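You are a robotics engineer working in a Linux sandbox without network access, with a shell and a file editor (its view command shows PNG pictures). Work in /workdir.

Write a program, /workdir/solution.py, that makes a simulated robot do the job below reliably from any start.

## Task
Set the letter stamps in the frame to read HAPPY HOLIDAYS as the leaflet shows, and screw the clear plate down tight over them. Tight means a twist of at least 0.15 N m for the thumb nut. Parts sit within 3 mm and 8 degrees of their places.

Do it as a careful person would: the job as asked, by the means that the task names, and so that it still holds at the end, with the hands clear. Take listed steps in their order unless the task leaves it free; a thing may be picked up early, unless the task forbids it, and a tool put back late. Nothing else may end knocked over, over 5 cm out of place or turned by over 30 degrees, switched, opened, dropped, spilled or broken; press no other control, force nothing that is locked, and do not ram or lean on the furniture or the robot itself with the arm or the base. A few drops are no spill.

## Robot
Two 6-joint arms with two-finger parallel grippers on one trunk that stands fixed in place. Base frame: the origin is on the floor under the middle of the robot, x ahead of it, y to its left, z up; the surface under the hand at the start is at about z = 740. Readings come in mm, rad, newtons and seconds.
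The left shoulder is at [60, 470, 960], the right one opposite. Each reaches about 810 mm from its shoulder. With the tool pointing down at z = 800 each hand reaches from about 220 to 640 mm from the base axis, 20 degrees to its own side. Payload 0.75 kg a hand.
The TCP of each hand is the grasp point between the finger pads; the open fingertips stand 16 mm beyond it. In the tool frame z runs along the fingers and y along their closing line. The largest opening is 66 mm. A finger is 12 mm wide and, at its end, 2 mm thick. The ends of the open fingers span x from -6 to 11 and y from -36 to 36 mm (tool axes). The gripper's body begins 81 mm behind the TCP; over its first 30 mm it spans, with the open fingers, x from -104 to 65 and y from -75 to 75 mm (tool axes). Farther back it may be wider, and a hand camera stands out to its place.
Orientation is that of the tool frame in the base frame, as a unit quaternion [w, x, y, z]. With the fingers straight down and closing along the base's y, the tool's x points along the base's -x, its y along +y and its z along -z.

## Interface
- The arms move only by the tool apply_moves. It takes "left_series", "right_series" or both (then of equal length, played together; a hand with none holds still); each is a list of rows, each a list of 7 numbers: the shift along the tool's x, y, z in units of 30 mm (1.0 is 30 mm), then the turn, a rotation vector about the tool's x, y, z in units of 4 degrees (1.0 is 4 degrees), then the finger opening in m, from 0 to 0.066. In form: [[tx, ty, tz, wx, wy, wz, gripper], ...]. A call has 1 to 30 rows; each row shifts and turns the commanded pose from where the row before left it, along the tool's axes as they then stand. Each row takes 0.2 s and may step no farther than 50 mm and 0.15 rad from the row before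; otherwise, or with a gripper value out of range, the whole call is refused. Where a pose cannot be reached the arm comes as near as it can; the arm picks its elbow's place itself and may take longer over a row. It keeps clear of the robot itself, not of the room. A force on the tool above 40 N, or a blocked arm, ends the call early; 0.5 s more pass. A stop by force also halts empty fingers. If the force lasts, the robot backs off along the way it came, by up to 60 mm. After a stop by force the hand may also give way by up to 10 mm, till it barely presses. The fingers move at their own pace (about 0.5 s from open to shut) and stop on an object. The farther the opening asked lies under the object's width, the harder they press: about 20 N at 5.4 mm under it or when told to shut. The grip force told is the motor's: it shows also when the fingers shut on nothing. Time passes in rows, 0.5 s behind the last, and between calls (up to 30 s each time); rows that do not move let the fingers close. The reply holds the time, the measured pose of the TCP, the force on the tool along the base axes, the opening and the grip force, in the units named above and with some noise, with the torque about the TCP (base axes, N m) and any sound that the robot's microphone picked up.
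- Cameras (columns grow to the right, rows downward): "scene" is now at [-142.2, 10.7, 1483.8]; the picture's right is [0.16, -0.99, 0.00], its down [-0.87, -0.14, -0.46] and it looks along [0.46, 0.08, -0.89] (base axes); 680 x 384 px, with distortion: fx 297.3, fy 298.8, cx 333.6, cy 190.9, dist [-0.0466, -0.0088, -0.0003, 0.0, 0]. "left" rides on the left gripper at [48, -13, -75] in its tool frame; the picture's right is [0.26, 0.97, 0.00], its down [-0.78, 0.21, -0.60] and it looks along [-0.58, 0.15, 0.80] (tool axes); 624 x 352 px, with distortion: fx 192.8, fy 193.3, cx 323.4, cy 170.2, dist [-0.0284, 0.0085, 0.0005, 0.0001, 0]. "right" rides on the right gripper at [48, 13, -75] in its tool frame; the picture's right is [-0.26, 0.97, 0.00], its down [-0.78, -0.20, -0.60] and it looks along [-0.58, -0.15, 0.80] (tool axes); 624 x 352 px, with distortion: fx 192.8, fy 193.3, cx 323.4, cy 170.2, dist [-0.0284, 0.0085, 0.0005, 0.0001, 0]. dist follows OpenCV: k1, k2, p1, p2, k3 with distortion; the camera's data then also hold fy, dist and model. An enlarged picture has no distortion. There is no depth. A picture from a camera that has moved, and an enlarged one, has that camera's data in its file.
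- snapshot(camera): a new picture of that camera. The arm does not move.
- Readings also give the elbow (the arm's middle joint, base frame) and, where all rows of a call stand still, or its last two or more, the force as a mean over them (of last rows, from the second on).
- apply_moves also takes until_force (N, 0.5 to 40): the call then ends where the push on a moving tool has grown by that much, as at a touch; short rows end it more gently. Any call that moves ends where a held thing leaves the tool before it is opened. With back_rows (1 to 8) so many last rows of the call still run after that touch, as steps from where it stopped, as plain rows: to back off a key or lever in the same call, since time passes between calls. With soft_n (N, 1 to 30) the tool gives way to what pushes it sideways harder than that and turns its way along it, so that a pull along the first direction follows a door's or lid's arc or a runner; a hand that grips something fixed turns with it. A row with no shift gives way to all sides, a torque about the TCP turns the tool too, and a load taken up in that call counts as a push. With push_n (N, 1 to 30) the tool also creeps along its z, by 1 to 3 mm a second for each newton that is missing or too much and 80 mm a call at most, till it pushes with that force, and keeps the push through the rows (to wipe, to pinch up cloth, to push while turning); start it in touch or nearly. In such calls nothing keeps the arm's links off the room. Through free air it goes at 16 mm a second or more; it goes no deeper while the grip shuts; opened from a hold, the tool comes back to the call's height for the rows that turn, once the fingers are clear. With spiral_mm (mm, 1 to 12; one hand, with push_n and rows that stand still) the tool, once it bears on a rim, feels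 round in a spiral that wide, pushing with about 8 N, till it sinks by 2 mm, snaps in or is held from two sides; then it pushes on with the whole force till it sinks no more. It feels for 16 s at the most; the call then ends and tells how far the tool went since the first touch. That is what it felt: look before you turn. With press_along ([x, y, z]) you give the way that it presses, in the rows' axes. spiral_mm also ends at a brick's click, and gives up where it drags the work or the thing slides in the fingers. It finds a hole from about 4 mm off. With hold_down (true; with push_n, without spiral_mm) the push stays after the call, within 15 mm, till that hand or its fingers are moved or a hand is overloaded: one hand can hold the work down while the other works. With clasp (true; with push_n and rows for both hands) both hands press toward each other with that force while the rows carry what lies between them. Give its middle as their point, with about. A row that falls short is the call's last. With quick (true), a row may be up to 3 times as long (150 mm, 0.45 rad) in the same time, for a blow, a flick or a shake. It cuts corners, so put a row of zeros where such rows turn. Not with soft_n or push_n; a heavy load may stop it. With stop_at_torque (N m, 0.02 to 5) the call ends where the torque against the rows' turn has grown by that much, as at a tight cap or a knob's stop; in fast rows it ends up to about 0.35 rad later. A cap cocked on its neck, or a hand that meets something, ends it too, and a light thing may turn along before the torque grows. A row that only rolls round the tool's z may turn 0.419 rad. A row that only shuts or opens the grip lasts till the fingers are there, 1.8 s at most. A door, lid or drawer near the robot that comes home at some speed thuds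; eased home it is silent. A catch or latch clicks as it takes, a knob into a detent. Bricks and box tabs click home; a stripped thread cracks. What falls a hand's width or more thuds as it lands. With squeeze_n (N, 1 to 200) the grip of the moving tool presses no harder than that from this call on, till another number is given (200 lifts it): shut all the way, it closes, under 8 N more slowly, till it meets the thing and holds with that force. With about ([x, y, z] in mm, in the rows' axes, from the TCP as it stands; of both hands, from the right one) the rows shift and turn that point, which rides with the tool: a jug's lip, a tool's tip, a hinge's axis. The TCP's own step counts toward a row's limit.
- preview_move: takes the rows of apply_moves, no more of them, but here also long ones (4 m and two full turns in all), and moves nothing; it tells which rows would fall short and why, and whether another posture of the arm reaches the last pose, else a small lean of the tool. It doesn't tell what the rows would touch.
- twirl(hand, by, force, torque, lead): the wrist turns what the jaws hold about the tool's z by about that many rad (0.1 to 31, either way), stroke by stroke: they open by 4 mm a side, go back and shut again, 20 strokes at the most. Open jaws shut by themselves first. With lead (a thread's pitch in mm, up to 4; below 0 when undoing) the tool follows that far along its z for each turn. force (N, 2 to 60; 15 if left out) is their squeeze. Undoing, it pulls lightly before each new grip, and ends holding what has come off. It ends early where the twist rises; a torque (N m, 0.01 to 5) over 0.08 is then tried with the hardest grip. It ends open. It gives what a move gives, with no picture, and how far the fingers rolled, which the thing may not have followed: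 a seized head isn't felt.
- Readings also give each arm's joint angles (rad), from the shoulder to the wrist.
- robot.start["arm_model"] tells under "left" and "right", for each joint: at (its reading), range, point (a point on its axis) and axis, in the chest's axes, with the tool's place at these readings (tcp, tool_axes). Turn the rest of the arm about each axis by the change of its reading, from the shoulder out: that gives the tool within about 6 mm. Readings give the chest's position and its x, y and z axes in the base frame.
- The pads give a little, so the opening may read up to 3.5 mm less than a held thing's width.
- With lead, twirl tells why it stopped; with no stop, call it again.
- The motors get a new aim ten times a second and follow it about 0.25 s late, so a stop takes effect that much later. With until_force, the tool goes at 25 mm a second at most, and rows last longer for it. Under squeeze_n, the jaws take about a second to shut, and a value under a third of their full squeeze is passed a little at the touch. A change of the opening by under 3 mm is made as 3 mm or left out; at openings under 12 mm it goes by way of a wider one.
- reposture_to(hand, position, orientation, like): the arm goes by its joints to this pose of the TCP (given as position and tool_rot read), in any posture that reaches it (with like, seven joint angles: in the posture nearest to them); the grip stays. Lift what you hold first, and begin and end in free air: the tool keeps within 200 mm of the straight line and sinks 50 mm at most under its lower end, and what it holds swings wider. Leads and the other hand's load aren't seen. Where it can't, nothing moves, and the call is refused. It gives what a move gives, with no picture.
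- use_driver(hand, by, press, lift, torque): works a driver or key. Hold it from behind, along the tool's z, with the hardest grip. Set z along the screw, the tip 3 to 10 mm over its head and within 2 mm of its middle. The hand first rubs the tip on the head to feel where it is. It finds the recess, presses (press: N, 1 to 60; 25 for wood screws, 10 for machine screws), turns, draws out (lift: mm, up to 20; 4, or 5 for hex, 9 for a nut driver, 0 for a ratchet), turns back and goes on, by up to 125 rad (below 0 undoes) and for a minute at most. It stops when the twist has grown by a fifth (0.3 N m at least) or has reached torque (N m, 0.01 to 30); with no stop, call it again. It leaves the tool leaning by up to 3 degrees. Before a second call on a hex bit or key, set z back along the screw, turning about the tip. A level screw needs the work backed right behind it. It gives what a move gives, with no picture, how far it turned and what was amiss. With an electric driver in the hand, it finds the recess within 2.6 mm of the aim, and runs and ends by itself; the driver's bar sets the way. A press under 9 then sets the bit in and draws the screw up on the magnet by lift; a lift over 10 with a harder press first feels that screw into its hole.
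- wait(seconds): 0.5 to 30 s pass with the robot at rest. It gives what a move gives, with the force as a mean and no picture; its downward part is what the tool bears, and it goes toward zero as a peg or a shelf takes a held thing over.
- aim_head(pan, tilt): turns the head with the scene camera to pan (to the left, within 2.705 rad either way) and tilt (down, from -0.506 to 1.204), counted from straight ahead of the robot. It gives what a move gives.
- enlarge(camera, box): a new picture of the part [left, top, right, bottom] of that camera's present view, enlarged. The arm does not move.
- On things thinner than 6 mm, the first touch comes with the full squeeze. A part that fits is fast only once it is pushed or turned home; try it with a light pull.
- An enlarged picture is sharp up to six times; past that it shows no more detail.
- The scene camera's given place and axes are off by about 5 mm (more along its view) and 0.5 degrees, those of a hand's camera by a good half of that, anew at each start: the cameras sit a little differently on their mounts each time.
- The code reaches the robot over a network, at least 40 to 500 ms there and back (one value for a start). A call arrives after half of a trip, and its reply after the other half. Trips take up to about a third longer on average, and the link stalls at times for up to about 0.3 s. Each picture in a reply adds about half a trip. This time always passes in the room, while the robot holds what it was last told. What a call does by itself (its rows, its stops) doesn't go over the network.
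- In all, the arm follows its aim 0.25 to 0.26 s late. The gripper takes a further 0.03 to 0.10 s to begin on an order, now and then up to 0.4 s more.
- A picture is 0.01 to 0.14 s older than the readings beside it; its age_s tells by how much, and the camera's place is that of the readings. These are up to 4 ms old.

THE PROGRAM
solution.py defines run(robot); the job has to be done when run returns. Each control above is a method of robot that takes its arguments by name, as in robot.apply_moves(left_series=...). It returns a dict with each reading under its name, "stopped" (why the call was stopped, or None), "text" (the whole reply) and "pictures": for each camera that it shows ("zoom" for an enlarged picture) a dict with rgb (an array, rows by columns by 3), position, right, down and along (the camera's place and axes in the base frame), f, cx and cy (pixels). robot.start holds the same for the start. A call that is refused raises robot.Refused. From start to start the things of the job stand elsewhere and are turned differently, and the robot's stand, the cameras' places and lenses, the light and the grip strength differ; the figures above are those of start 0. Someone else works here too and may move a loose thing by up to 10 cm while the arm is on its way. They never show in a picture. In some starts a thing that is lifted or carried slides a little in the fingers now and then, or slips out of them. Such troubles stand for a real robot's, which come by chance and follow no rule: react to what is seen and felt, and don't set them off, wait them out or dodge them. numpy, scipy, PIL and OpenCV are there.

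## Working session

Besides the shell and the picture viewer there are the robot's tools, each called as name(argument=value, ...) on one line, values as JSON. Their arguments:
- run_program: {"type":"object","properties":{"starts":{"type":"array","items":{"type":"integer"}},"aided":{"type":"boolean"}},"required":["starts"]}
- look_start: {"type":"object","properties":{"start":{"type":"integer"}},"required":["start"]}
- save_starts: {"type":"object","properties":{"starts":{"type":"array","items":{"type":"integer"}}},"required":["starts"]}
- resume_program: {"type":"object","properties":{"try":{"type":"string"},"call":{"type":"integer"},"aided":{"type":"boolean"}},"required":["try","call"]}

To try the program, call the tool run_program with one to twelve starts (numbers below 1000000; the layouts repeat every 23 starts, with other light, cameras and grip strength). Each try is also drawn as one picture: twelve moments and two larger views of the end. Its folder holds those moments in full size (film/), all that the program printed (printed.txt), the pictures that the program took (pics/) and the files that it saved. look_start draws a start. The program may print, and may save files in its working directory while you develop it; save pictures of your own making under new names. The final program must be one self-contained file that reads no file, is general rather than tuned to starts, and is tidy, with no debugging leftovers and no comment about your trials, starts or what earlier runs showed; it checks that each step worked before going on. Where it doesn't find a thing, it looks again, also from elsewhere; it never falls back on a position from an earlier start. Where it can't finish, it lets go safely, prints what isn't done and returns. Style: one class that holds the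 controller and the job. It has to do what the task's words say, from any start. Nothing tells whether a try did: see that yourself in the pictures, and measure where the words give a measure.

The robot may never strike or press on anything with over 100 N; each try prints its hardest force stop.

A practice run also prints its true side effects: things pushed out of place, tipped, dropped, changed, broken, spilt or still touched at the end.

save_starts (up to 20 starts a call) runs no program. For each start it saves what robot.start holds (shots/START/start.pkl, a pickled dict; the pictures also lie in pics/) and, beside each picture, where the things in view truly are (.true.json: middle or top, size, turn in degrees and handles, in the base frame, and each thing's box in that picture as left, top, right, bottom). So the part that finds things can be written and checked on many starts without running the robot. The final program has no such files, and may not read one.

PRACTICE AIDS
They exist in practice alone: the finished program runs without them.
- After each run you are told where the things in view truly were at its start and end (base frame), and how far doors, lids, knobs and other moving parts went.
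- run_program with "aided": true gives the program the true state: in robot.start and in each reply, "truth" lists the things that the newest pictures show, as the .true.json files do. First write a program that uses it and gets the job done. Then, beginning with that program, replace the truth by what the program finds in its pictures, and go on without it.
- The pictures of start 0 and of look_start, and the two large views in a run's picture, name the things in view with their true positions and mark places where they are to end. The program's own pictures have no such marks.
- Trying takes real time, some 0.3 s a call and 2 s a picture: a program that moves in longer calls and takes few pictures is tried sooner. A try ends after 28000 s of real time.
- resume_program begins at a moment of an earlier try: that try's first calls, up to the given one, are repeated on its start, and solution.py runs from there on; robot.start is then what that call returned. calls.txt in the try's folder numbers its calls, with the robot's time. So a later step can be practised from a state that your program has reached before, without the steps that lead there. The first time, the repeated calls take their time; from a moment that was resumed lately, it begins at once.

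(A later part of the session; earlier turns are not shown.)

```bash
cd /workdir; cat dev/src/00_head.py dev/src/10_class.py
```

```text
"""Set letter stamps to HAPPY HOLIDAYS in their frame and screw the clear plate down over them.

Lengths are in mm and angles in rad; a pose is a 4 x 4 matrix in the base frame.
"""
from contextlib import suppress
from types import SimpleNamespace as Bag

import cv2
import numpy as np
from numpy.linalg import inv, norm
from scipy.optimize import least_squares
from scipy.spatial import ConvexHull
from scipy.spatial.transform import Rotation

DEG = np.pi / 180
# The table: its top, how far it surely reaches to each side, and its far end.
TABLE, TABLE_SIDE, TABLE_END = 740.0, 590.0, 900.0

# Head colour (log red/green, log yellow/blue, brightness against the table), ink (1 white, -1 black)
# and outline (tenths of a mm) of each letter.
LETTERS = {
    "H": ((-0.40, 0.11, 0.5), 1, "-46,54 -46,-54 -23,-54 -23,-8 23,-8 23,-54 46,-54 46,54 23,54 23,11 -23,11 -23,54"),
    "A": ((1.00, 0.42, 0.5), 1, "-13,54 -52,-54 -29,-54 -20,-27 20,-27 29,-54 52,-54 13,54 | 0,36 15,-9 -15,-9"),
    "P": ((0.40, 0.07, 0.8), -1, "-43,54 -43,-54 -21,-54 -21,-16 15,-15 29,-9 38,0 43,12 43,27 38,40 26,50 10,54"
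                                 " | -21,36 3,37 16,33 22,22 19,8 7,1 -21,1"),
    "Y": ((0.36, 0.42, 0.45), 1, "-48,54 -11,-10 -11,-54 11,-54 11,-10 48,54 25,54 0,9 -25,54"),
    "O": ((0.58, 0.75, 0.7), 1, "0,55 24,51 42,38 51,20 54,0 51,-20 42,-38 24,-51 0,-55 -24,-51 -42,-38 -51,-20 -54,0"
                                " -51,20 -42,38 -24,51 | 0,37 17,32 27,21 31,0 27,-21 17,-32 0,-37 -17,-32 -27,-21"
                                " -31,0 -27,21 -17,32"),
    "L": ((0.34, -0.30, 0.7), 1, "-40,54 -40,-54 40,-54 40,-36 -17,-36 -17,54"),
    "I": ((0.24, 0.98, 0.8), -1, "-11,54 -11,-54 11,-54 11,54"),
    "D": ((-0.17, -0.42, 0.6), 1, "-47,54 -47,-54 4,-54 30,-44 42,-28 48,-4 45,20 37,36 24,47 5,54"
                                  " | -25,36 -3,36 16,27 25,6 23,-15 14,-29 -3,-36 -25,-36"),
    "S": ((-0.37, -0.14, 0.8), -1, "-22,51 -36,42 -41,23 -34,5 18,-12 24,-23 16,-36 -6,-38 -19,-34 -25,-23 -45,-26"
                                   " -35,-45 -16,-53 10,-54 30,-49 42,-37 45,-20 35,0 -14,15 -21,27 -1,39 15,35 21,26"
                                   " 42,29 32,47 4,55"),
}
POCKETS = [(letter, (i - (len(word) - 1) / 2) * 21.0, y)
           for word, y in (("HAPPY", 20.0), ("HOLIDAYS", -20.0)) for i, letter in enumerate(word)]
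STUDS = (-100.0, 100.0)

# Joints from the waist to the wrist's roll: the range that is used, and how far their readings are off as a rule.
JOINT_LOW = np.array([-2.0, -2.9, 0.24, -1.7, 0.16, -2.95])
JOINT_HIGH = np.array([2.0, -0.175, 2.8, 1.7, 2.1, 2.95])
JOINT_ERROR = np.array([0.9, 0.4, 0.5, 2.5, 1.5, 2.0]) * DEG
FOLDED = np.array([0.1, -1.7, 1.9, 0.0, 1.37, 0.0])

# How far a command has to lead each joint, and how sure that is before it is learnt. The rows are for sag and for
# friction, and for the growth of each with the load.
DRAG = np.array([[0, -24, -7, 0, 0, 0], [3, 21, 8, 3.5, 4, 3.5], [0, -25, -8, 10, -6, 0], [0, 18, 4, 0, 0, 0]]) / 1000
DRAG_DOUBT = np.array([[1, 5, 5, 2, 2, 1], [1, 4, 3, 2, 2, 1], [0, 8, 8, 4, 4, 0], [0, 8, 5, 0, 0, 0]]) / 1000

# How far a fitted pose may stray from its guess, as shifts and turns in the base axes.
LEVEL = np.array([10, 10, 0.3, 0.001, 0.001, 0.2])
FLAT = np.array([10, 10, 4, 0.004, 0.004, 0.2])
RESTING = np.array([10, 10, 5, 0.05, 0.05, 0.2])
FREE = np.array([10, 10, 10, 0.1, 0.1, 0.2])

# The map of heights: its corner, its cell, the robot's stand, and the room beside the table, which the hands keep out of.
MAP_CORNER, MAP_CELL, MAP_SHAPE = np.array([0.0, -900.0]), 1.5, (700, 1200)
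STAND_FRONT, STAND_TOP = 190.0, 845.0
ROOM_START, ROOM_SIDE, ROOM_TOP = 470.0, 635.0, 1300.0

# Where the frame is worked on, in reach of both hands from straight above, and where parts are set down on their way.
WORK_PLACE = np.array([340.0, 45.0])
STOP_PLACES = np.array([(250, 0), (420, 70), (420, 0), (340, 260), (340, -200)])
ASIDE_PLACES = np.array([(300, 330), (300, -280)])
SEEK_PLACES = np.array([(x, y) for x in (320, 580) for y in (-420, -140, 140, 420)])
HOVER = 35.0
STEEPEST = 56 * DEG
REGRASP_COST = 5.0

# The height of a nut that is run down on the plate, the twist in N m that makes it tight, and the wrist's own friction.
NUT_HOME = 786.3
TIGHT, WRIST_FRICTION = 0.15, 0.06


def shift(x=0.0, y=0.0, z=0.0):
    x, y, z = np.broadcast_arrays(x, y, z)
    pose = np.tile(np.eye(4), x.shape + (1, 1))
    pose[..., 0, 3], pose[..., 1, 3], pose[..., 2, 3] = x, y, z
    return pose


def turn(axis, angle):
    i, j = {"x": (1, 2), "y": (2, 0), "z": (0, 1)}[axis]
    pose = np.tile(np.eye(4), np.shape(angle) + (1, 1))
    pose[..., i, i] = pose[..., j, j] = np.cos(angle)
    pose[..., j, i], pose[..., i, j] = np.sin(angle), -np.sin(angle)
    return pose


def from_vector(vector):
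    """The pose of a shift and a rotation vector."""
    pose = shift(*vector[:3])
    pose[:3, :3] = Rotation.from_rotvec(vector[3:]).as_matrix()
    return pose


def to_vector(pose):
    shifts = pose[..., :3, 3]
    return np.concatenate([shifts, Rotation.from_matrix(pose[..., :3, :3].reshape(-1, 3, 3)).as_rotvec().reshape(shifts.shape)], -1)


def apply(pose, points):
    return np.asarray(points, float) @ np.swapaxes(pose[..., :3, :3], -1, -2) + pose[..., None, :3, 3]


def heading(pose):
    return np.arctan2(pose[..., 1, 0], pose[..., 0, 0])


def apart(a, b):
    """The distance and the angle between two poses."""
    vector = to_vector(inv(a) @ b)
    return norm(vector[..., :3], axis=-1), norm(vector[..., 3:], axis=-1)


def wrap(angle, period=2 * np.pi):
    return (angle + period / 2) % period - period / 2


def ring(radius, z, x=0.0, corners=16):
    angles = np.arange(corners) * 2 * np.pi / corners
    return np.c_[x + radius * np.cos(angles), radius * np.sin(angles), np.full(corners, z)]


def oblong(length, width, z, x=0.0, y=0.0, cut=0.0):
    corners = [(1, 1), (-1, 1), (-1, -1), (1, -1)]
    cuts = [[(0, cut), (cut, 0)][::a * b] if cut else [(0, 0)] for a, b in corners]
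    return np.array([(x + a * (length / 2 - u), y + b * (width / 2 - v), z)
                     for (a, b), pairs in zip(corners, cuts) for u, v in pairs])


def solid(*rings, crease=0.5):
    """A convex body. Edges flatter than the crease (a cosine) show only on its silhouette."""
    points = np.vstack(rings)
    hull = ConvexHull(points)
    normals = hull.equations[:, :3]
    edges = [(*points[np.delete(hull.simplices[i], k)], normals[i], normals[j], normals[i] @ normals[j] < crease)
             for i, neighbours in enumerate(hull.neighbors) for k, j in enumerate(neighbours)
             if i < j and normals[i] @ normals[j] < 0.9999]
    triangles = points[hull.simplices]
    areas = norm(np.cross(triangles[:, 1] - triangles[:, 0], triangles[:, 2] - triangles[:, 0]), axis=1)
    mixes = np.array([(4, 1, 1), (1, 4, 1), (1, 1, 4), (3, 3, 1), (3, 1, 3), (1, 3, 3)])
    skin = (mixes / mixes.sum(1, keepdims=True) @ triangles[areas > 0.2 * areas.max()]).reshape(-1, 3)
    return Bag(points=points, planes=np.unique(hull.equations.round(5), axis=0), edges=edges, skin=skin)


def block(length, width, low, high, x=0.0, y=0.0, cut=0.0, bevel=0.0):
    levels = [(low, bevel), (low + bevel, 0), (high - bevel, 0), (high, bevel)] if bevel else [(low, 0), (high, 0)]
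    return solid(*[oblong(length - 2 * inset, width - 2 * inset, z, x, y, cut) for z, inset in levels])


def shape(solids, marks, spacing, **traits):
    """Bodies and the outlines marked on them, with all their edges sampled for matching against pictures."""
    edges = [edge for body in solids for edge in body.edges]
    for mark in marks:
        normal = np.cross(mark - mark.mean(0), np.roll(mark, -1, 0) - mark.mean(0)).sum(0)
        normal *= np.sign(normal[2]) / norm(normal)
        edges += [(a, b, normal, normal, True) for a, b in zip(mark, np.roll(mark, -1, 0))]
    samples = []
    for a, b, left, right, sharp in edges:
        length = norm(b - a)
        count = int(length / spacing + 0.6)
        samples += [(a + (b - a) * (k + 0.7) / (count + 0.4), (b - a) / length, left, right, sharp)
                    for k in range(count)]
    points, tangents, left, right, sharp = map(np.array, zip(*samples))
    bulk = traits.pop("bulk", solids + traits.pop("clear", []))
    corners = np.vstack([body.points for body in bulk])
    return Bag(solids=solids, bulk=bulk, corners=corners, radius=norm(corners, axis=1).max(), points=points,
               tangents=tangents, left=left, right=right, sharp=sharp,
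               **{"colour": None, "glyph": None, "ends": None, **traits})


class StampSetter:
    """The controller of both arms, and the job."""

    def __init__(self, robot):
        self.robot = robot
        self.reply = robot.start
        self.troubles = (RuntimeError, ValueError, robot.Refused)
        self.arms = [self.make_arm("left", 1), self.make_arm("right", -1)]
        self.frame, self.rack, self.tray, self.leaflet, self.plate = map(self.make_thing, (
            self.frame_model(), self.rack_model(), self.tray_model(), self.leaflet_model(), self.plate_model()))
        self.stamps = [self.make_thing(self.stamp_model(letter)) for letter, _, _ in POCKETS]
        self.nuts = [self.make_thing(model) for model in [self.nut_model()] * len(STUDS)]
        self.parts = [self.plate] + self.stamps + self.nuts
        self.fixtures = [self.frame, self.rack, self.tray, self.leaflet]
        self.things = self.fixtures + self.parts
        self.head = self.head_error = np.eye(4)
        self.twists, self.bumps, self.sticks = {}, 0, 0

    @staticmethod
    def make_thing(model):
        """pose is None while the thing is lost, last its pose before that; seat is its pose in the frame once it is set.

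        misses counts the close looks in a row that did not find it; votes tell for each quarter turn how its letter reads.
        """
        return Bag(model=model, pose=None, seat=None, last=None, misses=0, votes=np.zeros(4))

    @staticmethod
    def lose(thing):
        if thing.pose is not None:
            thing.last, thing.pose, thing.seat = thing.pose, None, None

    def make_arm(self, name, side):
        start = self.robot.start
        chain = start["arm_model"][name]
        shoulder, elbow, wrist = (np.array(chain["point"][i]) for i in (1, 3, 5))
        arm = Bag(name=name, side=side, shoulder=shift(*shoulder + start["chest position"]), offsets=np.zeros(6),
                  links=(norm(elbow - shoulder), norm(wrist - elbow), norm(chain["tcp"] - wrist)),
                  drag=DRAG, doubt=np.diag(DRAG_DOUBT.ravel() ** 2), gap=66.0, held=None, grip=None, parked=False,
                  cast=None)
        arm.joints = arm.command = self.inverse(arm, self.reading(arm))
        arm.mount = arm.told_mount = inv(self.reading(arm)) @ self.camera_pose(start["pictures"][name])
        return arm

    @staticmethod
    def check(condition, trouble):
        if not condition:
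            raise RuntimeError(trouble)

    # ---------------------------------------------------------------- the arms

    def reading(self, arm):
        pose = shift(*self.reply[arm.name + "_position"])
        pose[:3, :3] = Rotation.from_quat(np.roll(self.reply[arm.name + "_tool_rot"], -1)).as_matrix()
        return pose

    @staticmethod
    def forward(arm, joints):
        waist, lift, elbow, twist, pitch, roll = np.moveaxis(joints, -1, 0)
        upper, fore, hand = arm.links
        return (arm.shoulder @ turn("z", waist) @ turn("y", lift) @ shift(upper) @ turn("y", elbow) @ shift(fore)
                @ turn("x", twist) @ turn("y", pitch) @ turn("x", roll) @ shift(hand) @ turn("y", np.pi / 2))

    @staticmethod
    def inverse(arm, pose, straightest=0.0):
        """The joints for a tool pose, elbow up. Out of reach, the tool keeps its height and its axes and falls short."""
        upper, fore, hand = arm.links
        pose = inv(arm.shoulder) @ pose @ turn("y", -np.pi / 2)
        x, y, z = np.moveaxis(pose[..., :3, 3] - hand * pose[..., :3, 0], -1, 0)
        elbow = np.arccos(np.clip((x * x + y * y + z * z - upper ** 2 - fore ** 2) / (2 * upper * fore), -1, np.cos(straightest)))
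        along, across = upper + fore * np.cos(elbow), fore * np.sin(elbow)
        waist, lift = np.arctan2(y, x), -np.arcsin(np.clip(z / np.hypot(along, across), -1, 1)) - np.arctan2(across, along)
        rest = turn("y", -lift - elbow) @ turn("z", -waist) @ pose
        return np.stack([waist, lift, elbow, np.arctan2(rest[..., 1, 0], -rest[..., 2, 0]),
                         np.arccos(np.clip(rest[..., 0, 0], -1, 1)), np.arctan2(rest[..., 0, 1], rest[..., 0, 2])], -1)

    def tool(self, arm, joints=None):
        """Where the tool truly is, at the present joint readings or at others."""
        return self.forward(arm, (arm.joints if joints is None else joints) + arm.offsets)

    def solve(self, arm, pose):
        """The joint readings that truly bring the tool to a pose."""
        return self.inverse(arm, pose, JOINT_LOW[2] - 0.055 + arm.offsets[2]) - arm.offsets

    @staticmethod
    def within(joints, grace=0.0):
        return ((joints > JOINT_LOW - grace) & (joints < JOINT_HIGH + grace)).all(-1)

    def take_reply(self, reply):
        self.reply = reply
        for arm in self.arms:
            arm.joints = self.inverse(arm, self.reading(arm))
            if arm.held:
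                arm.held.pose = self.tool(arm) @ arm.grip
                if self.gap(arm) < arm.held.model.width - 6:
                    self.lose(arm.held)
                    arm.held = None

    def gap(self, arm):
        return self.reply[arm.name + "_finger_gap"]

    @staticmethod
    def drag_terms(joints, ways):
        """What the rows of an arm's drag count for in these postures, with the joints sliding these ways."""
        _, lift, elbow, twist, pitch, _ = np.moveaxis(joints, -1, 0)
        fore = np.cos(lift + elbow)
        hand = fore * np.cos(pitch) - np.sin(lift + elbow) * np.sin(pitch) * np.cos(twist)
        loads = np.stack([0 * lift, 0.61 * np.cos(lift) + 0.6 * fore + 0.18 * hand - 1, fore + 0.3 * hand - 0.9,
                          fore * np.sin(twist) * np.sin(pitch), hand, 0 * lift], -1)
        return np.stack(np.broadcast_arrays(1, ways, loads, ways * loads), -2)

    def lead(self, arm, joints, ways=0):
        """The commands that slide the joints these ways to a posture, or hold them there."""
        return joints + (arm.drag * self.drag_terms(joints, ways)).sum(-2)

    def slopes(self, arm):
        """How the fingertips shift and turn, in the base axes, for a turn of each joint."""
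        tools = self.tool(arm, arm.joints + 1e-4 * np.eye(7, 6, -1))
        return np.c_[(tools[1:] - tools[0])[:, :3] @ [0, 0, 25, 1], to_vector(tools[1:] @ inv(tools[0]))[:, 3:]].T / 1e-4

    def learn_drag(self, arm, goal, ways):
        """A Kalman step on where a move through free air has ended. A wild miss counts for little."""
        slopes = self.slopes(arm)
        miss = slopes @ (goal - arm.joints)
        effect = slopes @ np.hstack([np.diag(row) for row in self.drag_terms(goal, ways)])
        idle = slopes * (1 - abs(ways)) * DRAG[1] / 2
        noise = np.diag(np.array([0.7, 0.7, 1.2, 0.004, 0.004, 0.004]) ** 2) + idle @ idle.T
        spread = effect @ arm.doubt @ effect.T
        wild = max(1, miss @ inv(spread + noise) @ miss / 10)
        gain = arm.doubt @ effect.T @ inv(spread + noise * wild ** 2)
        arm.drag = arm.drag + (gain @ miss).reshape(4, 6)
        arm.doubt = arm.doubt - gain @ effect @ arm.doubt + np.diag(DRAG_DOUBT.ravel() ** 2) / 400

    def anchor(self, arm):
        """Make the robot's commanded pose, which strays as rows add up, a known one that holds the arm where it is."""
        command = self.lead(arm, arm.joints)
        pose = self.forward(arm, command)
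        with suppress(self.robot.Refused):
            self.take_reply(self.robot.reposture_to(
                hand=arm.name, position=pose[:3, 3].tolist(), like=list(self.reply[arm.name + "_joint angles"]),
                orientation=np.roll(Rotation.from_matrix(pose[:3, :3]).as_quat(), 1).tolist()))
            arm.command = command

    def send(self, arm, commands):
        """Play joint commands as rows."""
        path = [arm.command]
        for a, b in zip([arm.command, *commands], commands):
            distance, angle = apart(self.forward(arm, a), self.forward(arm, b))
            path += list(np.linspace(a, b, int(max(distance / 42, angle / 0.13, abs(b - a).max() / 0.13)) + 2)[1:])
        poses = self.forward(arm, np.array(path))
        steps = to_vector(inv(poses[:-1]) @ poses[1:]) / np.repeat([30, 4 * DEG], 3)
        rows = np.c_[steps, np.full(len(steps), arm.gap / 1000)].tolist()
        arm.parked, held = False, arm.held
        for first in range(0, len(rows), 30):
            self.take_reply(self.robot.apply_moves(**{arm.name + "_series": rows[first:first + 30]}))
            stopped = self.reply["stopped"]
            arm.command = arm.joints if stopped else path[min(first + 30, len(rows))]
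            trouble = "it slipped out of the fingers" if arm.held is not held else stopped
            self.bumps += bool(stopped) and "left the tool" not in stopped
            if trouble:
                self.anchor(arm)
            self.check(not trouble, trouble)

    def drive(self, arm, path, free=True):
        """Follow joint waypoints, leading each joint by its drag. A move through free air teaches the drag."""
        path = np.clip(np.atleast_2d(path), JOINT_LOW - 0.06, JOINT_HIGH + [0.06, 0.015, 0.06, 0.06, 0.06, 0.06])
        ways = np.clip(np.diff([arm.joints, *path], axis=0) / [0.0006, 0.001, 0.0015, 0.0015, 0.0015, 0.0015], -1, 1)
        leading = self.lead(arm, path, ways)
        self.send(arm, [*leading, leading[-1], self.lead(arm, path[-1])])
        if free:
            self.learn_drag(arm, path[-1], ways[-1])

    def glide(self, arm, pose, step=8.0, free=True):
        """Take the tool straight to a pose, in steps of this length."""
        here = self.tool(arm)
        change = to_vector(inv(here) @ pose)
        count = int(max(norm(change[:3]) / step, norm(change[3:]) / (step / 100))) + 1
        poses = np.array([here @ from_vector(change * k / count) for k in range(1, count + 1)])
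        path = np.unwrap([arm.joints, *self.solve(arm, poses)], axis=0)[1:]
        self.check(self.within(path, 0.3).all(), "the wrist does not turn so far")
        self.drive(arm, path, free)

    def settle(self, arm, pose, across, twist=0.8 * DEG):
        """Correct the tool in free air, with the least turn of the joints, till it stands at a pose or nearly."""
        tolerance = np.array([across, across, 2.5 * across, 0.9 * DEG, 0.9 * DEG, twist])
        for tries in range(5):
            tool = self.tool(arm)
            miss = np.r_[(pose - tool)[:3] @ [0, 0, 25, 1], to_vector(pose @ inv(tool))[3:]] / tolerance
            if max(norm(miss[:3]), norm(miss[3:])) < 1 + 0.15 * tries:
                break
            slopes = self.slopes(arm) / tolerance[:, None]
            self.drive(arm, arm.joints + np.linalg.solve(slopes.T @ slopes + np.eye(6) / 0.02 ** 2, slopes.T @ miss))

    def roll(self, arm, angle, step, **limit):
        """Turn the wrist alone, in rows of this angle. True if the limit has stopped it; the arm then has to be anchored."""
        count = int(abs(angle) / step) + 1
        rows = [[0, 0, 0, 0, 0, angle / count / (4 * DEG), arm.gap / 1000]] * count
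        arm.command = arm.command + [0, 0, 0, 0, 0, angle]
        for first in range(0, count, 30):
            self.take_reply(self.robot.apply_moves(**{arm.name + "_series": rows[first:first + 30]}, **limit))
            if self.reply["stopped"]:
                return True
        return False

    def twist(self, arm):
        """The torque with which the wrist turns forward what it holds."""
        return -self.reading(arm)[:3, 2] @ self.reply[arm.name + "_wrist_torque"] - WRIST_FRICTION

    def set_gap(self, arm, gap):
        """Open or shut the fingers. Returns the gap that they reach."""
        arm.gap = gap
        self.send(arm, [arm.command])
        return self.gap(arm)

    def travel(self, arm, pose):
        """Go to a pose over everything in the way, with the other arm out of the way."""
        for other in self.arms:
            if other is not arm:
                self.park(other)
        self.swing(arm, pose)
        self.anchor(arm)

    def swing(self, arm, pose):
        """Go to a pose by the joints. The arm stays folded while it points past the side of the table."""
        stations = [arm.joints, self.solve(arm, pose)]
        outward = [joints[0] * arm.side > 0.7 for joints in stations]
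        if outward[0] != outward[1]:
            stations.insert(1, FOLDED * [arm.side, 1, 1, 1, 1, 0] + np.mean(stations, 0) * [0, 0, 0, 0, 0, 1])
        counts = (abs(np.diff(stations, axis=0)) / [0.06, 0.06, 0.08, 0.1, 0.1, 0.11]).max(1).astype(int) + 2
        poses = self.tool(arm, np.vstack([stations[0], *(np.linspace(a, b, count)[1:]
                                                         for a, b, count in zip(stations, stations[1:], counts))]))
        ground = self.ground(arm.held)
        room = self.headroom(ground.wide, poses, self.hand_points(arm.gap))
        if arm.held:
            room = np.minimum(room, self.headroom(ground.wide, poses @ arm.grip, arm.held.model.corners))
        distance, angle = apart(poses[0], pose)
        rise = 18 + 16 * min(angle, 1.2) - room.min()
        if rise > 4 and (distance > 15 or angle > 15 * DEG):
            slope = shift(z=np.linspace(0, min(rise, 150), int(min(rise, 150) / 15) + 2)[:, None])
            poses = np.vstack([slope[1:, 0] @ poses[0], slope[-1] @ poses[1:], slope[-2::-1, 0] @ pose])
        else:
            poses = poses[1:]
        self.drive(arm, self.solve(arm, poses))

    def park(self, arm):
        """Take the hand aside, out of the head camera's view and out of the other arm's way."""
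        if not arm.parked:
            pose = shift(150, 700 * arm.side, 1030) @ turn("z", arm.side * np.pi / 4) @ turn("y", np.pi)
            self.swing(arm, pose)
            arm.parked = True

    # ---------------------------------------------------------------- room to move in

    @staticmethod
    def cells(points):
        return np.clip(np.round((points[..., :2] - MAP_CORNER) / MAP_CELL).astype(int), 0, np.array(MAP_SHAPE) - 1)

    def heights(self, things):
        """A map of how high these things, the robot's stand and the furniture around the table rise."""
        heights = np.full(MAP_SHAPE, TABLE, np.float32)
        (front, right), (side, left), (end, _) = self.cells(np.array([(STAND_FRONT, -ROOM_SIDE), (ROOM_START, ROOM_SIDE), (TABLE_END, 0)]))
        heights[:front] = STAND_TOP
        heights[side:, :right] = heights[side:, left:] = heights[end:] = ROOM_TOP
        bodies = [apply(thing.pose, body.points) for thing in things if thing.pose is not None for body in thing.model.bulk]
        for points in sorted(bodies, key=lambda points: points[:, 2].max()):
            cv2.fillConvexPoly(heights, cv2.convexHull(np.int32(self.cells(points)[:, ::-1])), points[:, 2].max())
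        return heights

    def ground(self, but=None):
        """The heights of all things but one and what is set in it, grown by a tight and by a wide margin."""
        heights = self.heights([thing for thing in self.things
                                if thing is not but and (but is not self.frame or thing.seat is None)])
        return Bag(heights=heights, tight=cv2.dilate(heights, np.ones((3, 3))),
                   wide=cv2.dilate(heights, cv2.getStructuringElement(cv2.MORPH_ELLIPSE, (13, 13))))

    def headroom(self, heights, poses, points):
        """For each pose, how far the lowest of these points on it stays above a map of heights."""
        world = apply(poses, points)
        cells = self.cells(world)
        return (world[..., 2] - heights[cells[..., 0], cells[..., 1]]).min(-1)

    @staticmethod
    def finger_points(gap):
        back = np.array([0, 3, 6, 10, 15, 22, 30, 40, 52, 66, 82])[:, None, None]
        tips = np.array([(-1.6, 1.6, 16.5), (3.2, 1.6, 16.7), (8.1, 1.6, 16.9), (-1.6, 0, 16.5), (8.1, 0, 16.9)])
        slopes = np.array([(-0.37, 0.44, -1), (-0.1, 0.44, -1), (0.19, 0.44, -1), (-0.37, 0.1, -1), (0.19, 0.1, -1)])
        points = (tips + back * slopes).reshape(-1, 3) + np.multiply.outer(gap, [[0, 0.5, 0]])
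        return np.concatenate([points, points * [1, -1, 1]], -2)

    @staticmethod
    def body_points():
        return np.array([(x, y, z) for x in np.linspace(-104, 65, 9) for y in np.linspace(-75, 75, 9)
                         for z in (-81, -111, -150) if z == -81 or x in (-104, 65)])

    def hand_points(self, gap):
        return np.vstack([self.finger_points(gap), self.body_points()])
```

```bash
cd /workdir; cat dev/src/20_models.py dev/src/30_vision.py
```

```text
    # ---------------------------------------------------------------- what the things look like
    # grain: finest detail worth matching; halo: margin it hides around itself; rests: how it can lie on a level top;
    # period: turn after which it looks the same; sides: pose and width of each way to close on it; width: the least of those;
    # places: where it may go in the frame; play: how far it may seem off there sideways, in height, in tilt and in turn;
    # descent: the height over its place that it is lined up at, and those that it is then lowered to.

    @staticmethod
    def stamp_model(letter):
        colour, ink, outline = LETTERS[letter]
        marks = [np.array([[*map(float, point.split(",")), 70] for point in part.split()]) / 10
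                 for part in outline.split("|")]
        glyph = np.zeros((280, 280), np.uint8)
        cv2.fillPoly(glyph, [np.int32(mark[:, :2] * 20 + 140) for mark in marks], 1)
        glyph = cv2.resize(cv2.GaussianBlur(ink * glyph.astype(float), (0, 0), 5), (40, 40), interpolation=cv2.INTER_AREA)
        solids = [block(17.6, 17.6, -7.5, 7, bevel=0.5, cut=0.4),
                  solid(oblong(14, 14, -7), oblong(14, 14, -19), oblong(12, 12, -21)), block(11, 11, -23, -21)]
        quarters = turn("z", np.arange(4) * np.pi / 2)
        rests = [shift(z=23), shift(z=7) @ turn("x", np.pi), *(shift(z=9) @ turn("y", np.pi / 2) @ quarters)]
        sides = [(turn("z", k * np.pi / 4), 24.7 if k % 2 else 18.0) for k in range(8)]
        sides += [(shift(z=-8) @ turn("x", way * np.pi / 2), 30.0) for way in (-1, 1)]
        return shape(solids, marks, 1.3, name=f"stamp {letter}", grain=0.7, halo=1.0, colour=colour, glyph=glyph,
                     rests=rests, period=np.pi if letter in "IO" else 2 * np.pi, width=18.0,
                     sides=sides,
                     places=[(x, y, 7) for wanted, x, y in POCKETS if wanted == letter], play=(2, 3.5, 6 * DEG, 6 * DEG),
                     descent=(19, 8, -1.5))

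    @staticmethod
    def nut_model():
        profile = (12.05, -4.9), (12.85, -4.1), (12.85, 3.85), (11.85, 4.9)
        wheel = solid(*[ring(radius, z, corners=12) for radius, z in profile], crease=0.8)
        collar = solid(ring(8.05, -8.7, corners=24), ring(8.05, -4.9, corners=24))
        hole, countersink = ring(3.25, 4.9, corners=12), solid(ring(4.35, -8.7), ring(4.35, -8.4))
        ends = shape([], [hole], 0.7, grain=0.7, bulk=[wheel]), shape([countersink], [], 0.7, grain=0.7)
        flats = (np.arange(12) + 0.5) * np.pi / 6
        rests = [shift(z=9), shift(z=5) @ turn("x", np.pi), shift(z=12.4) @ turn("y", np.pi / 2) @ turn("z", flats[0])]
        return shape([wheel, collar, countersink], [hole], 1.4, name="thumb nut", grain=0.7, halo=1.0, ends=ends,
                     colour=(0.28, 0.88, 0.7), rests=rests, period=np.pi / 6, width=24.7,
                     sides=[(turn("z", flat), 24.7) for flat in flats], places=[(x, 0, 32) for x in STUDS],
                     play=(3, 6, 8 * DEG, 16 * DEG), descent=(11, 5, 0))

    @staticmethod
    def plate_model():
        marks = [oblong(226, 66, -13, cut=3.5)] + [ring(4.1, -13, x, corners=10) for x in STUDS]
        return shape([block(89, 15.6, -13, 9, bevel=1.5, cut=1.5)], marks, 3.0, name="clear plate", grain=1.2, halo=1.0,
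                     clear=[block(226, 66, -18, -13)], colour=(0.42, 0.38, 0.4), rests=[shift(z=18)], period=np.pi,
                     sides=[(turn("z", way), 16.0) for way in (0, np.pi)], width=16.0, places=[(0, 0, 32)],
                     play=(2.5, 3.5, 2.5 * DEG, 3 * DEG), descent=(19, 8, -1.5))

    @staticmethod
    def frame_model(filled=()):
        heads = [block(17.6, 17.6, -0.5, 14, x, y, bevel=0.5, cut=0.4) for x, y in filled]
        posts = [solid(ring(radius, low, x), ring(radius, high, x))
                 for x in STUDS for radius, low, high in ((8, 0, 14), (3, 14, 30.5))]
        pockets = [oblong(14.8, 14.8, 0, x, y) for _, x, y in POCKETS]
        return shape([block(230, 90, -12, 0, cut=3.5)] + posts + heads, pockets, 3.0, name="frame", grain=1.2, halo=0.0,
                     rests=[shift(z=17.5)], period=2 * np.pi)

    @staticmethod
    def rack_model():
        holes = [oblong(15, 15, 0, x, y) for x in (-72, -24, 24, 72) for y in (-50, 0, 50)]
        return shape([block(196, 156, -16.5, 0), block(200.5, 162, -23, -16.5)], holes, 5.0, name="rack", grain=2.0, halo=0.0,
                     rests=[shift(z=25)], period=np.pi)

    @staticmethod
    def tray_model():
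        rails = [block(10, 90, 0, 11.5, x, 33) for x in (-65, 65)]
        pegs = [block(5, 5, 0, 8, x, -55) for x in (0, 60)]
        return shape([block(220, 160, -7, 0), block(31, 31, 0, 16, -57, -54)] + rails + pegs,
                     [oblong(15, 15, 16, -57, -54)], 5.0, name="tray", grain=2.0, halo=0.0, rests=[shift(z=8)],
                     period=2 * np.pi)

    @staticmethod
    def leaflet_model():
        lean = turn("x", 60 * DEG)
        strips = [solid(apply(lean, block(424, 20, -3, 0, y=y).points), crease=-1) for y in range(10, 300, 20)]
        panels = [apply(lean, oblong(100, 125, 0, x, 69)) for x in (-150, -50, 50, 150)]
        return shape([solid(apply(lean, block(424, 297, -3, 0, y=148.5).points))], panels, 6.0, name="leaflet", grain=2.5,
                     halo=0.0, bulk=strips, rests=[shift(z=2)], period=2 * np.pi)

    @staticmethod
    def finger_model(gap):
        """Both fingers in the tool frame, at this opening."""
        fingers = []
        for side in (-1, 1):
            tips = np.array([(-1.5, -0.12, 16.35), (8.15, 0.08, 16.9), (-1.5, 1.43, 16.35), (8.15, 1.63, 16.9)])
            slopes = np.array([(-0.373, 0.103, -1), (0.183, 0.103, -1), (-0.373, 0.439, -1), (0.193, 0.439, -1)])
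            fingers.append(solid((np.vstack([tips, tips + 65 * slopes]) + [0, gap / 2, 0]) * [1, side, 1]))
        return shape(fingers, [], 1.2, grain=0.7, halo=1.0)

    # ---------------------------------------------------------------- pictures

    @staticmethod
    def camera_pose(picture):
        pose = shift(*picture["position"])
        pose[:3, :3] = Rotation.from_matrix(np.array([picture[axis] for axis in ("right", "down", "along")]).T).as_matrix()
        return pose

    def zoom(self, camera, pose, points):
        """An enlarged picture that takes in these points, from a camera at this pose."""
        lens = self.robot.start["pictures"][camera]
        size = np.array(lens["rgb"].shape[1::-1])
        local = apply(inv(pose), points)
        rays = np.clip(local[:, :2] / np.maximum(local[:, 2:], 10), -1.8, 1.8)
        rays *= 1 + lens.get("dist", [0])[0] * (rays ** 2).sum(1, keepdims=True)
        pixels = np.clip(rays * lens["f"] + [lens["cx"], lens["cy"]], 0, size)
        half = size * np.clip((np.ptp(pixels, axis=0) / size).max(), 1 / 6, 1) / 2
        middle = np.clip((pixels.min(0) + pixels.max(0)) / 2, half, size - half)
        box = np.round(np.r_[middle - half, middle + half]).astype(int).tolist()
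        return self.robot.enlarge(camera=camera, box=box)["pictures"]["zoom"]

    def hand_view(self, arm, points, margin):
        """What a hand's camera sees of these points and so far around them."""
        spread = (points[:, None] + margin * np.vstack([np.eye(3), -np.eye(3)])).reshape(-1, 3)
        picture = self.zoom(arm.name, self.tool(arm) @ arm.mount, spread)
        arm.joints = self.inverse(arm, self.camera_pose(picture) @ inv(arm.told_mount))
        if arm.held:
            arm.held.pose = self.tool(arm) @ arm.grip
        view = self.view_of(picture, self.tool(arm) @ arm.mount)
        view.fingers = [Bag(model=self.finger_model(self.gap(arm)), pose=self.tool(arm))]
        if arm.cast is not None:
            view.white[:2] = arm.cast
        return view

    def overview(self):
        """The whole table in sharp tiles from the head camera, joined into one picture that looks straight down."""
        self.free_hands()
        for arm in self.arms:
            self.park(arm)
        eye = self.head_error @ self.head
        pose = shift(*eye[:3, 3]) @ turn("z", -np.pi / 2) @ turn("x", np.pi)
        picture = {"f": 1.3 * (eye[2, 3] - TABLE), "cx": 1.3 * (720 - eye[1, 3]), "cy": 1.3 * (900 - eye[0, 3])}
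        for x, y in [(x, y) for x in (700, 330) for y in (-540, 540, -180, 180)]:
            tile = self.zoom("scene", eye, oblong(370 if x > 500 else 390, 380, TABLE, x + (15 if x > 500 else 20), y))
            if "rgb" not in picture:
                picture["rgb"] = np.full((930, 1870, 3), np.median(tile["rgb"], (0, 1)), np.uint8)
            lenses = [np.array([[p["f"], 0, p["cx"]], [0, p["f"], p["cy"]], [0, 0, 1]]) for p in (picture, tile)]
            warp = lenses[0] @ (inv(pose) @ self.head_error @ self.camera_pose(tile))[:3, :3] @ inv(lenses[1])
            cv2.warpPerspective(np.ascontiguousarray(tile["rgb"]), warp, (1870, 930), picture["rgb"], cv2.INTER_LINEAR,
                                cv2.BORDER_TRANSPARENT)
        return self.view_of(picture, pose)

    def view_of(self, picture, pose):
        """A picture without distortion, with its camera's pose and the channels that edges are sought in."""
        red, green, blue = cv2.split(np.log(cv2.GaussianBlur(picture["rgb"].astype(np.float32), (0, 0), 0.7) + 25))
        channels = cv2.merge([(red + green + blue) / 3, 1.6 * (red - green), 0.8 * (red + green) - 1.6 * blue])
        tones = self.tones(picture["rgb"][::6, ::6]).reshape(-1, 3)
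        pale = tones[(norm(tones[:, :2], axis=1) < 0.25) & (tones[:, 2] > 4.3)]
        white = np.median(pale, 0) if len(pale) > 50 else np.array([0, 0, 5.0])
        return Bag(rgb=picture["rgb"], channels=channels, white=white, pose=pose, fingers=[], f=picture["f"],
                   centre=np.array([picture["cx"], picture["cy"]]), size=np.array(picture["rgb"].shape[1::-1]))

    @staticmethod
    def tones(rgb):
        red, green, blue = np.moveaxis(np.log(rgb + np.float32(8)), -1, 0)
        return np.stack([red - green, (red + green) / 2 - blue, np.maximum(np.maximum(red, green), blue)], -1)

    def likeness(self, view, rgb, colour):
        """How well pixels agree with a colour, from 0 to 1, allowing for shade and glare."""
        tones, hue = self.tones(rgb) - view.white, np.array(colour[:2])
        depth = tones[..., :2] @ hue / (hue @ hue)
        aside = tones[..., :2] @ [hue[1], -hue[0]] / norm(hue) / (0.06 + 0.13 * norm(hue))
        faded = np.maximum(abs(depth - 1) - 0.3, 0) / 0.25
        shaded = np.maximum(abs(tones[..., 2] - np.log(colour[2])) - 0.55, 0) / 0.4
        return np.exp(-aside ** 2 - faded ** 2 - shaded ** 2)

    @staticmethod
    def project(view, points):
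        local = apply(inv(view.pose), points)
        return view.f * local[:, :2] / np.maximum(local[:, 2:], 1.0) + view.centre

    @staticmethod
    def cast(view, pixel, height):
        """Where the ray through a pixel meets a level plane."""
        ray = view.pose[:3, :3] @ np.r_[(pixel - view.centre) / view.f, 1.0]
        return view.pose[:3, 3] + ray * (height - view.pose[2, 3]) / min(ray[2], -1e-3)

    @staticmethod
    def sample(image, pixels):
        pixels = pixels.astype(np.float32)
        return cv2.remap(image, pixels[..., 0], pixels[..., 1], cv2.INTER_LINEAR, borderMode=cv2.BORDER_REPLICATE)

    @staticmethod
    def screened(points, eye, body, margin):
        """Which points a convex body, grown by the margin, hides from the eye."""
        start = points @ body.planes[:, :3].T + body.planes[:, 3] - margin
        slope = (eye - points) @ body.planes[:, :3].T
        crossing = -start / np.where(abs(slope) < 1e-9, 1e-9, slope)
        enter = np.where(slope < 0, crossing, 0.0).max(1)
        return np.maximum(enter, 0.0) < np.where(slope >= 0, crossing, 1.0).min(1)

    def in_sight(self, view, model, pose, points, others):
        """Which points of a thing lie in the picture, hidden neither by itself nor by the other things."""
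        eye = view.pose[:3, 3]
        world = apply(pose, points)
        pixels = self.project(view, world)
        seen = ((pixels > 4) & (pixels < view.size - 5)).all(1)
        for body in model.solids:
            seen &= ~self.screened(points, apply(inv(pose), eye)[0], body, -0.1)
        for other in others:
            back = inv(other.pose)
            for body in other.model.solids:
                seen &= ~self.screened(apply(back, world), apply(back, eye)[0], body, other.model.halo)
        return seen

    def outline(self, view, model, pose, others):
        """The visible edge samples of a thing: their places on it, their pixels and their normals in the picture."""
        rays = apply(inv(pose), view.pose[:3, 3]) - model.points
        left, right = (rays * model.left).sum(1) > 0, (rays * model.right).sum(1) > 0
        shown = np.flatnonzero((left ^ right) | (left & model.sharp))
        shown = shown[self.in_sight(view, model, pose, model.points[shown], others)]
        points = model.points[shown]
        pixels = self.project(view, apply(pose, points))
        along = self.project(view, apply(pose, points + 0.1 * model.tangents[shown])) - pixels
        return points, pixels, along[:, ::-1] * [1, -1] / (norm(along, axis=1, keepdims=True) + 1e-9)

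    def edge_offsets(self, view, pixels, normals, reach):
        """How far along each normal the picture has an edge, and whether it has one within reach."""
        steps = np.arange(-reach - 1.5, reach + 1.6, 0.5)
        lines = pixels[:, None] + normals[:, None] * steps[:, None]
        side = (normals[:, ::-1] * [1, -1])[:, None]
        profile = sum(self.sample(view.channels, lines + k * side) for k in (-1.5, 0, 1.5)) / 3
        slope, steps = norm(profile[:, 4:] - profile[:, :-4], axis=2), steps[2:-2]
        before, here, after = slope[:, :-2], slope[:, 1:-1], slope[:, 2:]
        merit = np.sqrt(here) * (1 - 0.6 * (steps[1:-1] / reach) ** 2) * ((here >= before) & (here > after))
        best = np.arange(len(pixels)), merit.argmax(1)
        fraction = (before[best] - after[best]) / np.minimum(before[best] - 2 * here[best] + after[best], -1e-9)
        return steps[1:-1][best[1]] + 0.25 * np.clip(fraction, -2, 2), (merit[best] > 0) & (here[best] > 0.035)

    def fit(self, view, model, pose, others, slack):
        """Refine a pose on the edges. Slack is how far it may stray, as shifts and turns in the base axes.

        Returns the pose and the share of its visible edges that the picture bears out.
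        """
        prior, support = pose, 0.0
        for reach_mm in np.array([2.5, 1.8, 1.2, 0.8, 0.5, 0.4]) * model.grain:
            points, pixels, normals = self.outline(view, model, pose, others)
            if len(points) < 12:
                return pose, 0.0
            world = apply(pose, points)
            scale = view.f / apply(inv(view.pose), world)[:, 2]
            reach = max(2.0, reach_mm * np.median(scale))
            misses, found = self.edge_offsets(view, pixels, normals, reach)
            slant = (normals * (pixels - view.centre)).sum(1) / view.f
            push = (np.c_[normals, -slant] * scale[:, None]) @ view.pose[:3, :3].T
            rows, misses = np.c_[push, np.cross(world - pose[:3, 3], push)][found], misses[found]
            strayed = np.r_[pose[:3, 3] - prior[:3, 3], to_vector(pose @ inv(prior))[3:]]
            step = np.zeros(6)
            for width in (0.6, 0.4, 0.3, 0.3):
                weights = 1 / (1 + ((misses - rows @ step) / (width * reach)) ** 2) ** 2 / (0.5 * reach) ** 2
                step = np.linalg.solve(rows.T * weights @ rows + np.diag(slack ** -2),
                                       rows.T * weights @ misses - strayed / slack ** 2)
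            pose = shift(*pose[:3, 3]) @ from_vector(step) @ shift(*-pose[:3, 3]) @ pose
            support = np.exp(-((misses - rows @ step) / (0.5 * reach)) ** 2).sum() / len(points)
        return pose, support

    def search(self, view, model, guesses, radius, others, slack, coarse=1):
        """Slide guessed poses across the picture by up to the radius. Returns each one's best place, the best of all first."""
        outlines = [[part[::coarse] for part in self.outline(view, model, guess, others)] for guess in guesses]
        shown = np.vstack([apply(guess, points) for guess, (points, _, _) in zip(guesses, outlines)])
        if len(shown) == 0:
            return []
        sight, grain = shown.mean(0) - view.pose[:3, 3], model.grain * coarse
        zoom, slide = max(sight @ view.pose[:3, 2], 20) / view.f / grain, int(radius / grain) + 1
        pixels = np.vstack([pixels for _, pixels, _ in outlines]) * zoom
        corner = np.floor(pixels.min(0)) - slide - 2
        size = (np.ceil(pixels.max(0)) - corner + slide + 3).astype(int)
        smooth = cv2.blur(view.channels, (int(0.5 / zoom) * 2 + 1,) * 2) if zoom < 0.5 else view.channels
        patch = cv2.warpAffine(smooth, np.c_[np.eye(2) * zoom, -corner], tuple(size), borderMode=cv2.BORDER_REPLICATE)
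        across, down = cv2.Sobel(patch, -1, 1, 0) / 4, cv2.Sobel(patch, -1, 0, 1) / 4
        power = (across ** 2 + down ** 2).sum(2) + 1e-9
        strength = power / (power + 0.1 ** 2)
        maps = []
        for angle in np.arange(8) * np.pi / 8:
            share = ((across * np.float32(np.cos(angle)) + down * np.float32(np.sin(angle))) ** 2).sum(2) / power
            response = strength * share ** 4
            maps.append((response + cv2.dilate(response, np.ones((3, 3)))) / 2)
        results = []
        for guess, (_, pixels, normals) in zip(guesses, outlines):
            if len(pixels) < 12:
                continue
            bins = np.round(np.arctan2(normals[:, 1], normals[:, 0]) * 8 / np.pi).astype(int) % 8
            merit = np.zeros((2 * slide + 1,) * 2, np.float32)
            for (u, v), k in zip(np.round(pixels * zoom - corner).astype(int), bins):
                merit += maps[k][v - slide:v + slide + 1, u - slide:u + slide + 1]
            v, u = np.unravel_index(merit.argmax(), merit.shape)
            moved = view.pose[:3, :2] @ (np.array([u, v]) - slide) * grain
            ray = sight + moved
            moved -= ray * (moved * ray @ slack[:3] ** -2) / (ray * ray @ slack[:3] ** -2)
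            results.append((merit.max() / (len(pixels) + 8), shift(*moved) @ guess))
        return [pose for _, pose in sorted(results, key=lambda result: -result[0])]

    def read_letter(self, view, model, pose, others):
        """How well the top face matches the letter in each quarter turn, and how much that counts. None if hidden.

        The letter's slopes are fitted along with it, so that a slight shift does not favour one turn over another.
        """
        steps = (np.arange(40) - 19.5) * 0.35
        face = np.stack([*np.meshgrid(steps, steps), np.full((40, 40), 7.0)], -1).reshape(-1, 3)
        eye = apply(inv(pose), view.pose[:3, 3])[0] - [0, 0, 7]
        seen = self.in_sight(view, model, pose, face, others)
        if eye[2] < 0.2 * norm(eye) or seen.mean() < 0.6:
            return None
        shade, matches = self.sample(view.channels, self.project(view, apply(pose, face[seen]))[None])[0, :, 0], []
        for glyph in (np.rot90(model.glyph, -quarter) for quarter in range(4)):
            terms = np.stack([glyph, *np.gradient(glyph), np.ones_like(glyph)], -1).reshape(-1, 4)[seen]
            shares = np.linalg.lstsq(terms, shade, rcond=None)[0]
            matches.append(np.sign(shares[0]) * (terms @ shares).std() / (shade.std() + 1e-6))
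        return np.array(matches), min(view.f * eye[2] / (eye @ eye), 5.0) ** 2

    def colour_score(self, view, points, colour):
        """How well the picture has a colour at these points. From close by, glare and deep shade do not count against it."""
        rgb = self.sample(view.rgb, self.project(view, points)[None])
        blind, gain = (0.3 * ((rgb.max(-1) > 240) | (rgb.max(-1) < 40)), 2.5) if view.fingers else (0, 1.6)
        return min(1.0, 0.2 + gain * np.maximum(self.likeness(view, rgb, colour), blind).mean())

    def match(self, view, model, guesses, radius, others, slack, coarse=1):
        """The best sighting near these guesses: its pose, a score from 0 to 1 and what its letter tells."""
        best = Bag(score=0.0)
        poses = self.search(view, model, guesses, radius, others, LEVEL if coarse > 1 else slack, coarse)
        for pose in poses[:3 + len(guesses) // 200]:
            if coarse > 1:
                near = pose @ turn("z", np.linspace(-2, 2, 5) * DEG)
                pose = next(iter(self.search(view, model, near, 8, others, slack)), pose)
            pose, score = self.fit(view, model, pose, others, slack)
            votes = np.zeros(4)
            if model.colour and score > 0:
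                skin = model.solids[0].skin
                skin = skin[self.in_sight(view, model, pose, skin, others)]
                score *= self.colour_score(view, apply(pose, skin), model.colour) if len(skin) else 0.0
            if model.glyph is not None and score > 0:
                matches, weight = self.read_letter(view, model, pose, others) or (np.full(4, 0.6), 0.0)
                score *= min(1.0, 0.4 + 0.75 * matches.max())
                votes = (matches - matches.max()) * weight
            if score > best.score:
                best = Bag(score=score, pose=pose, votes=votes)
        return best
```

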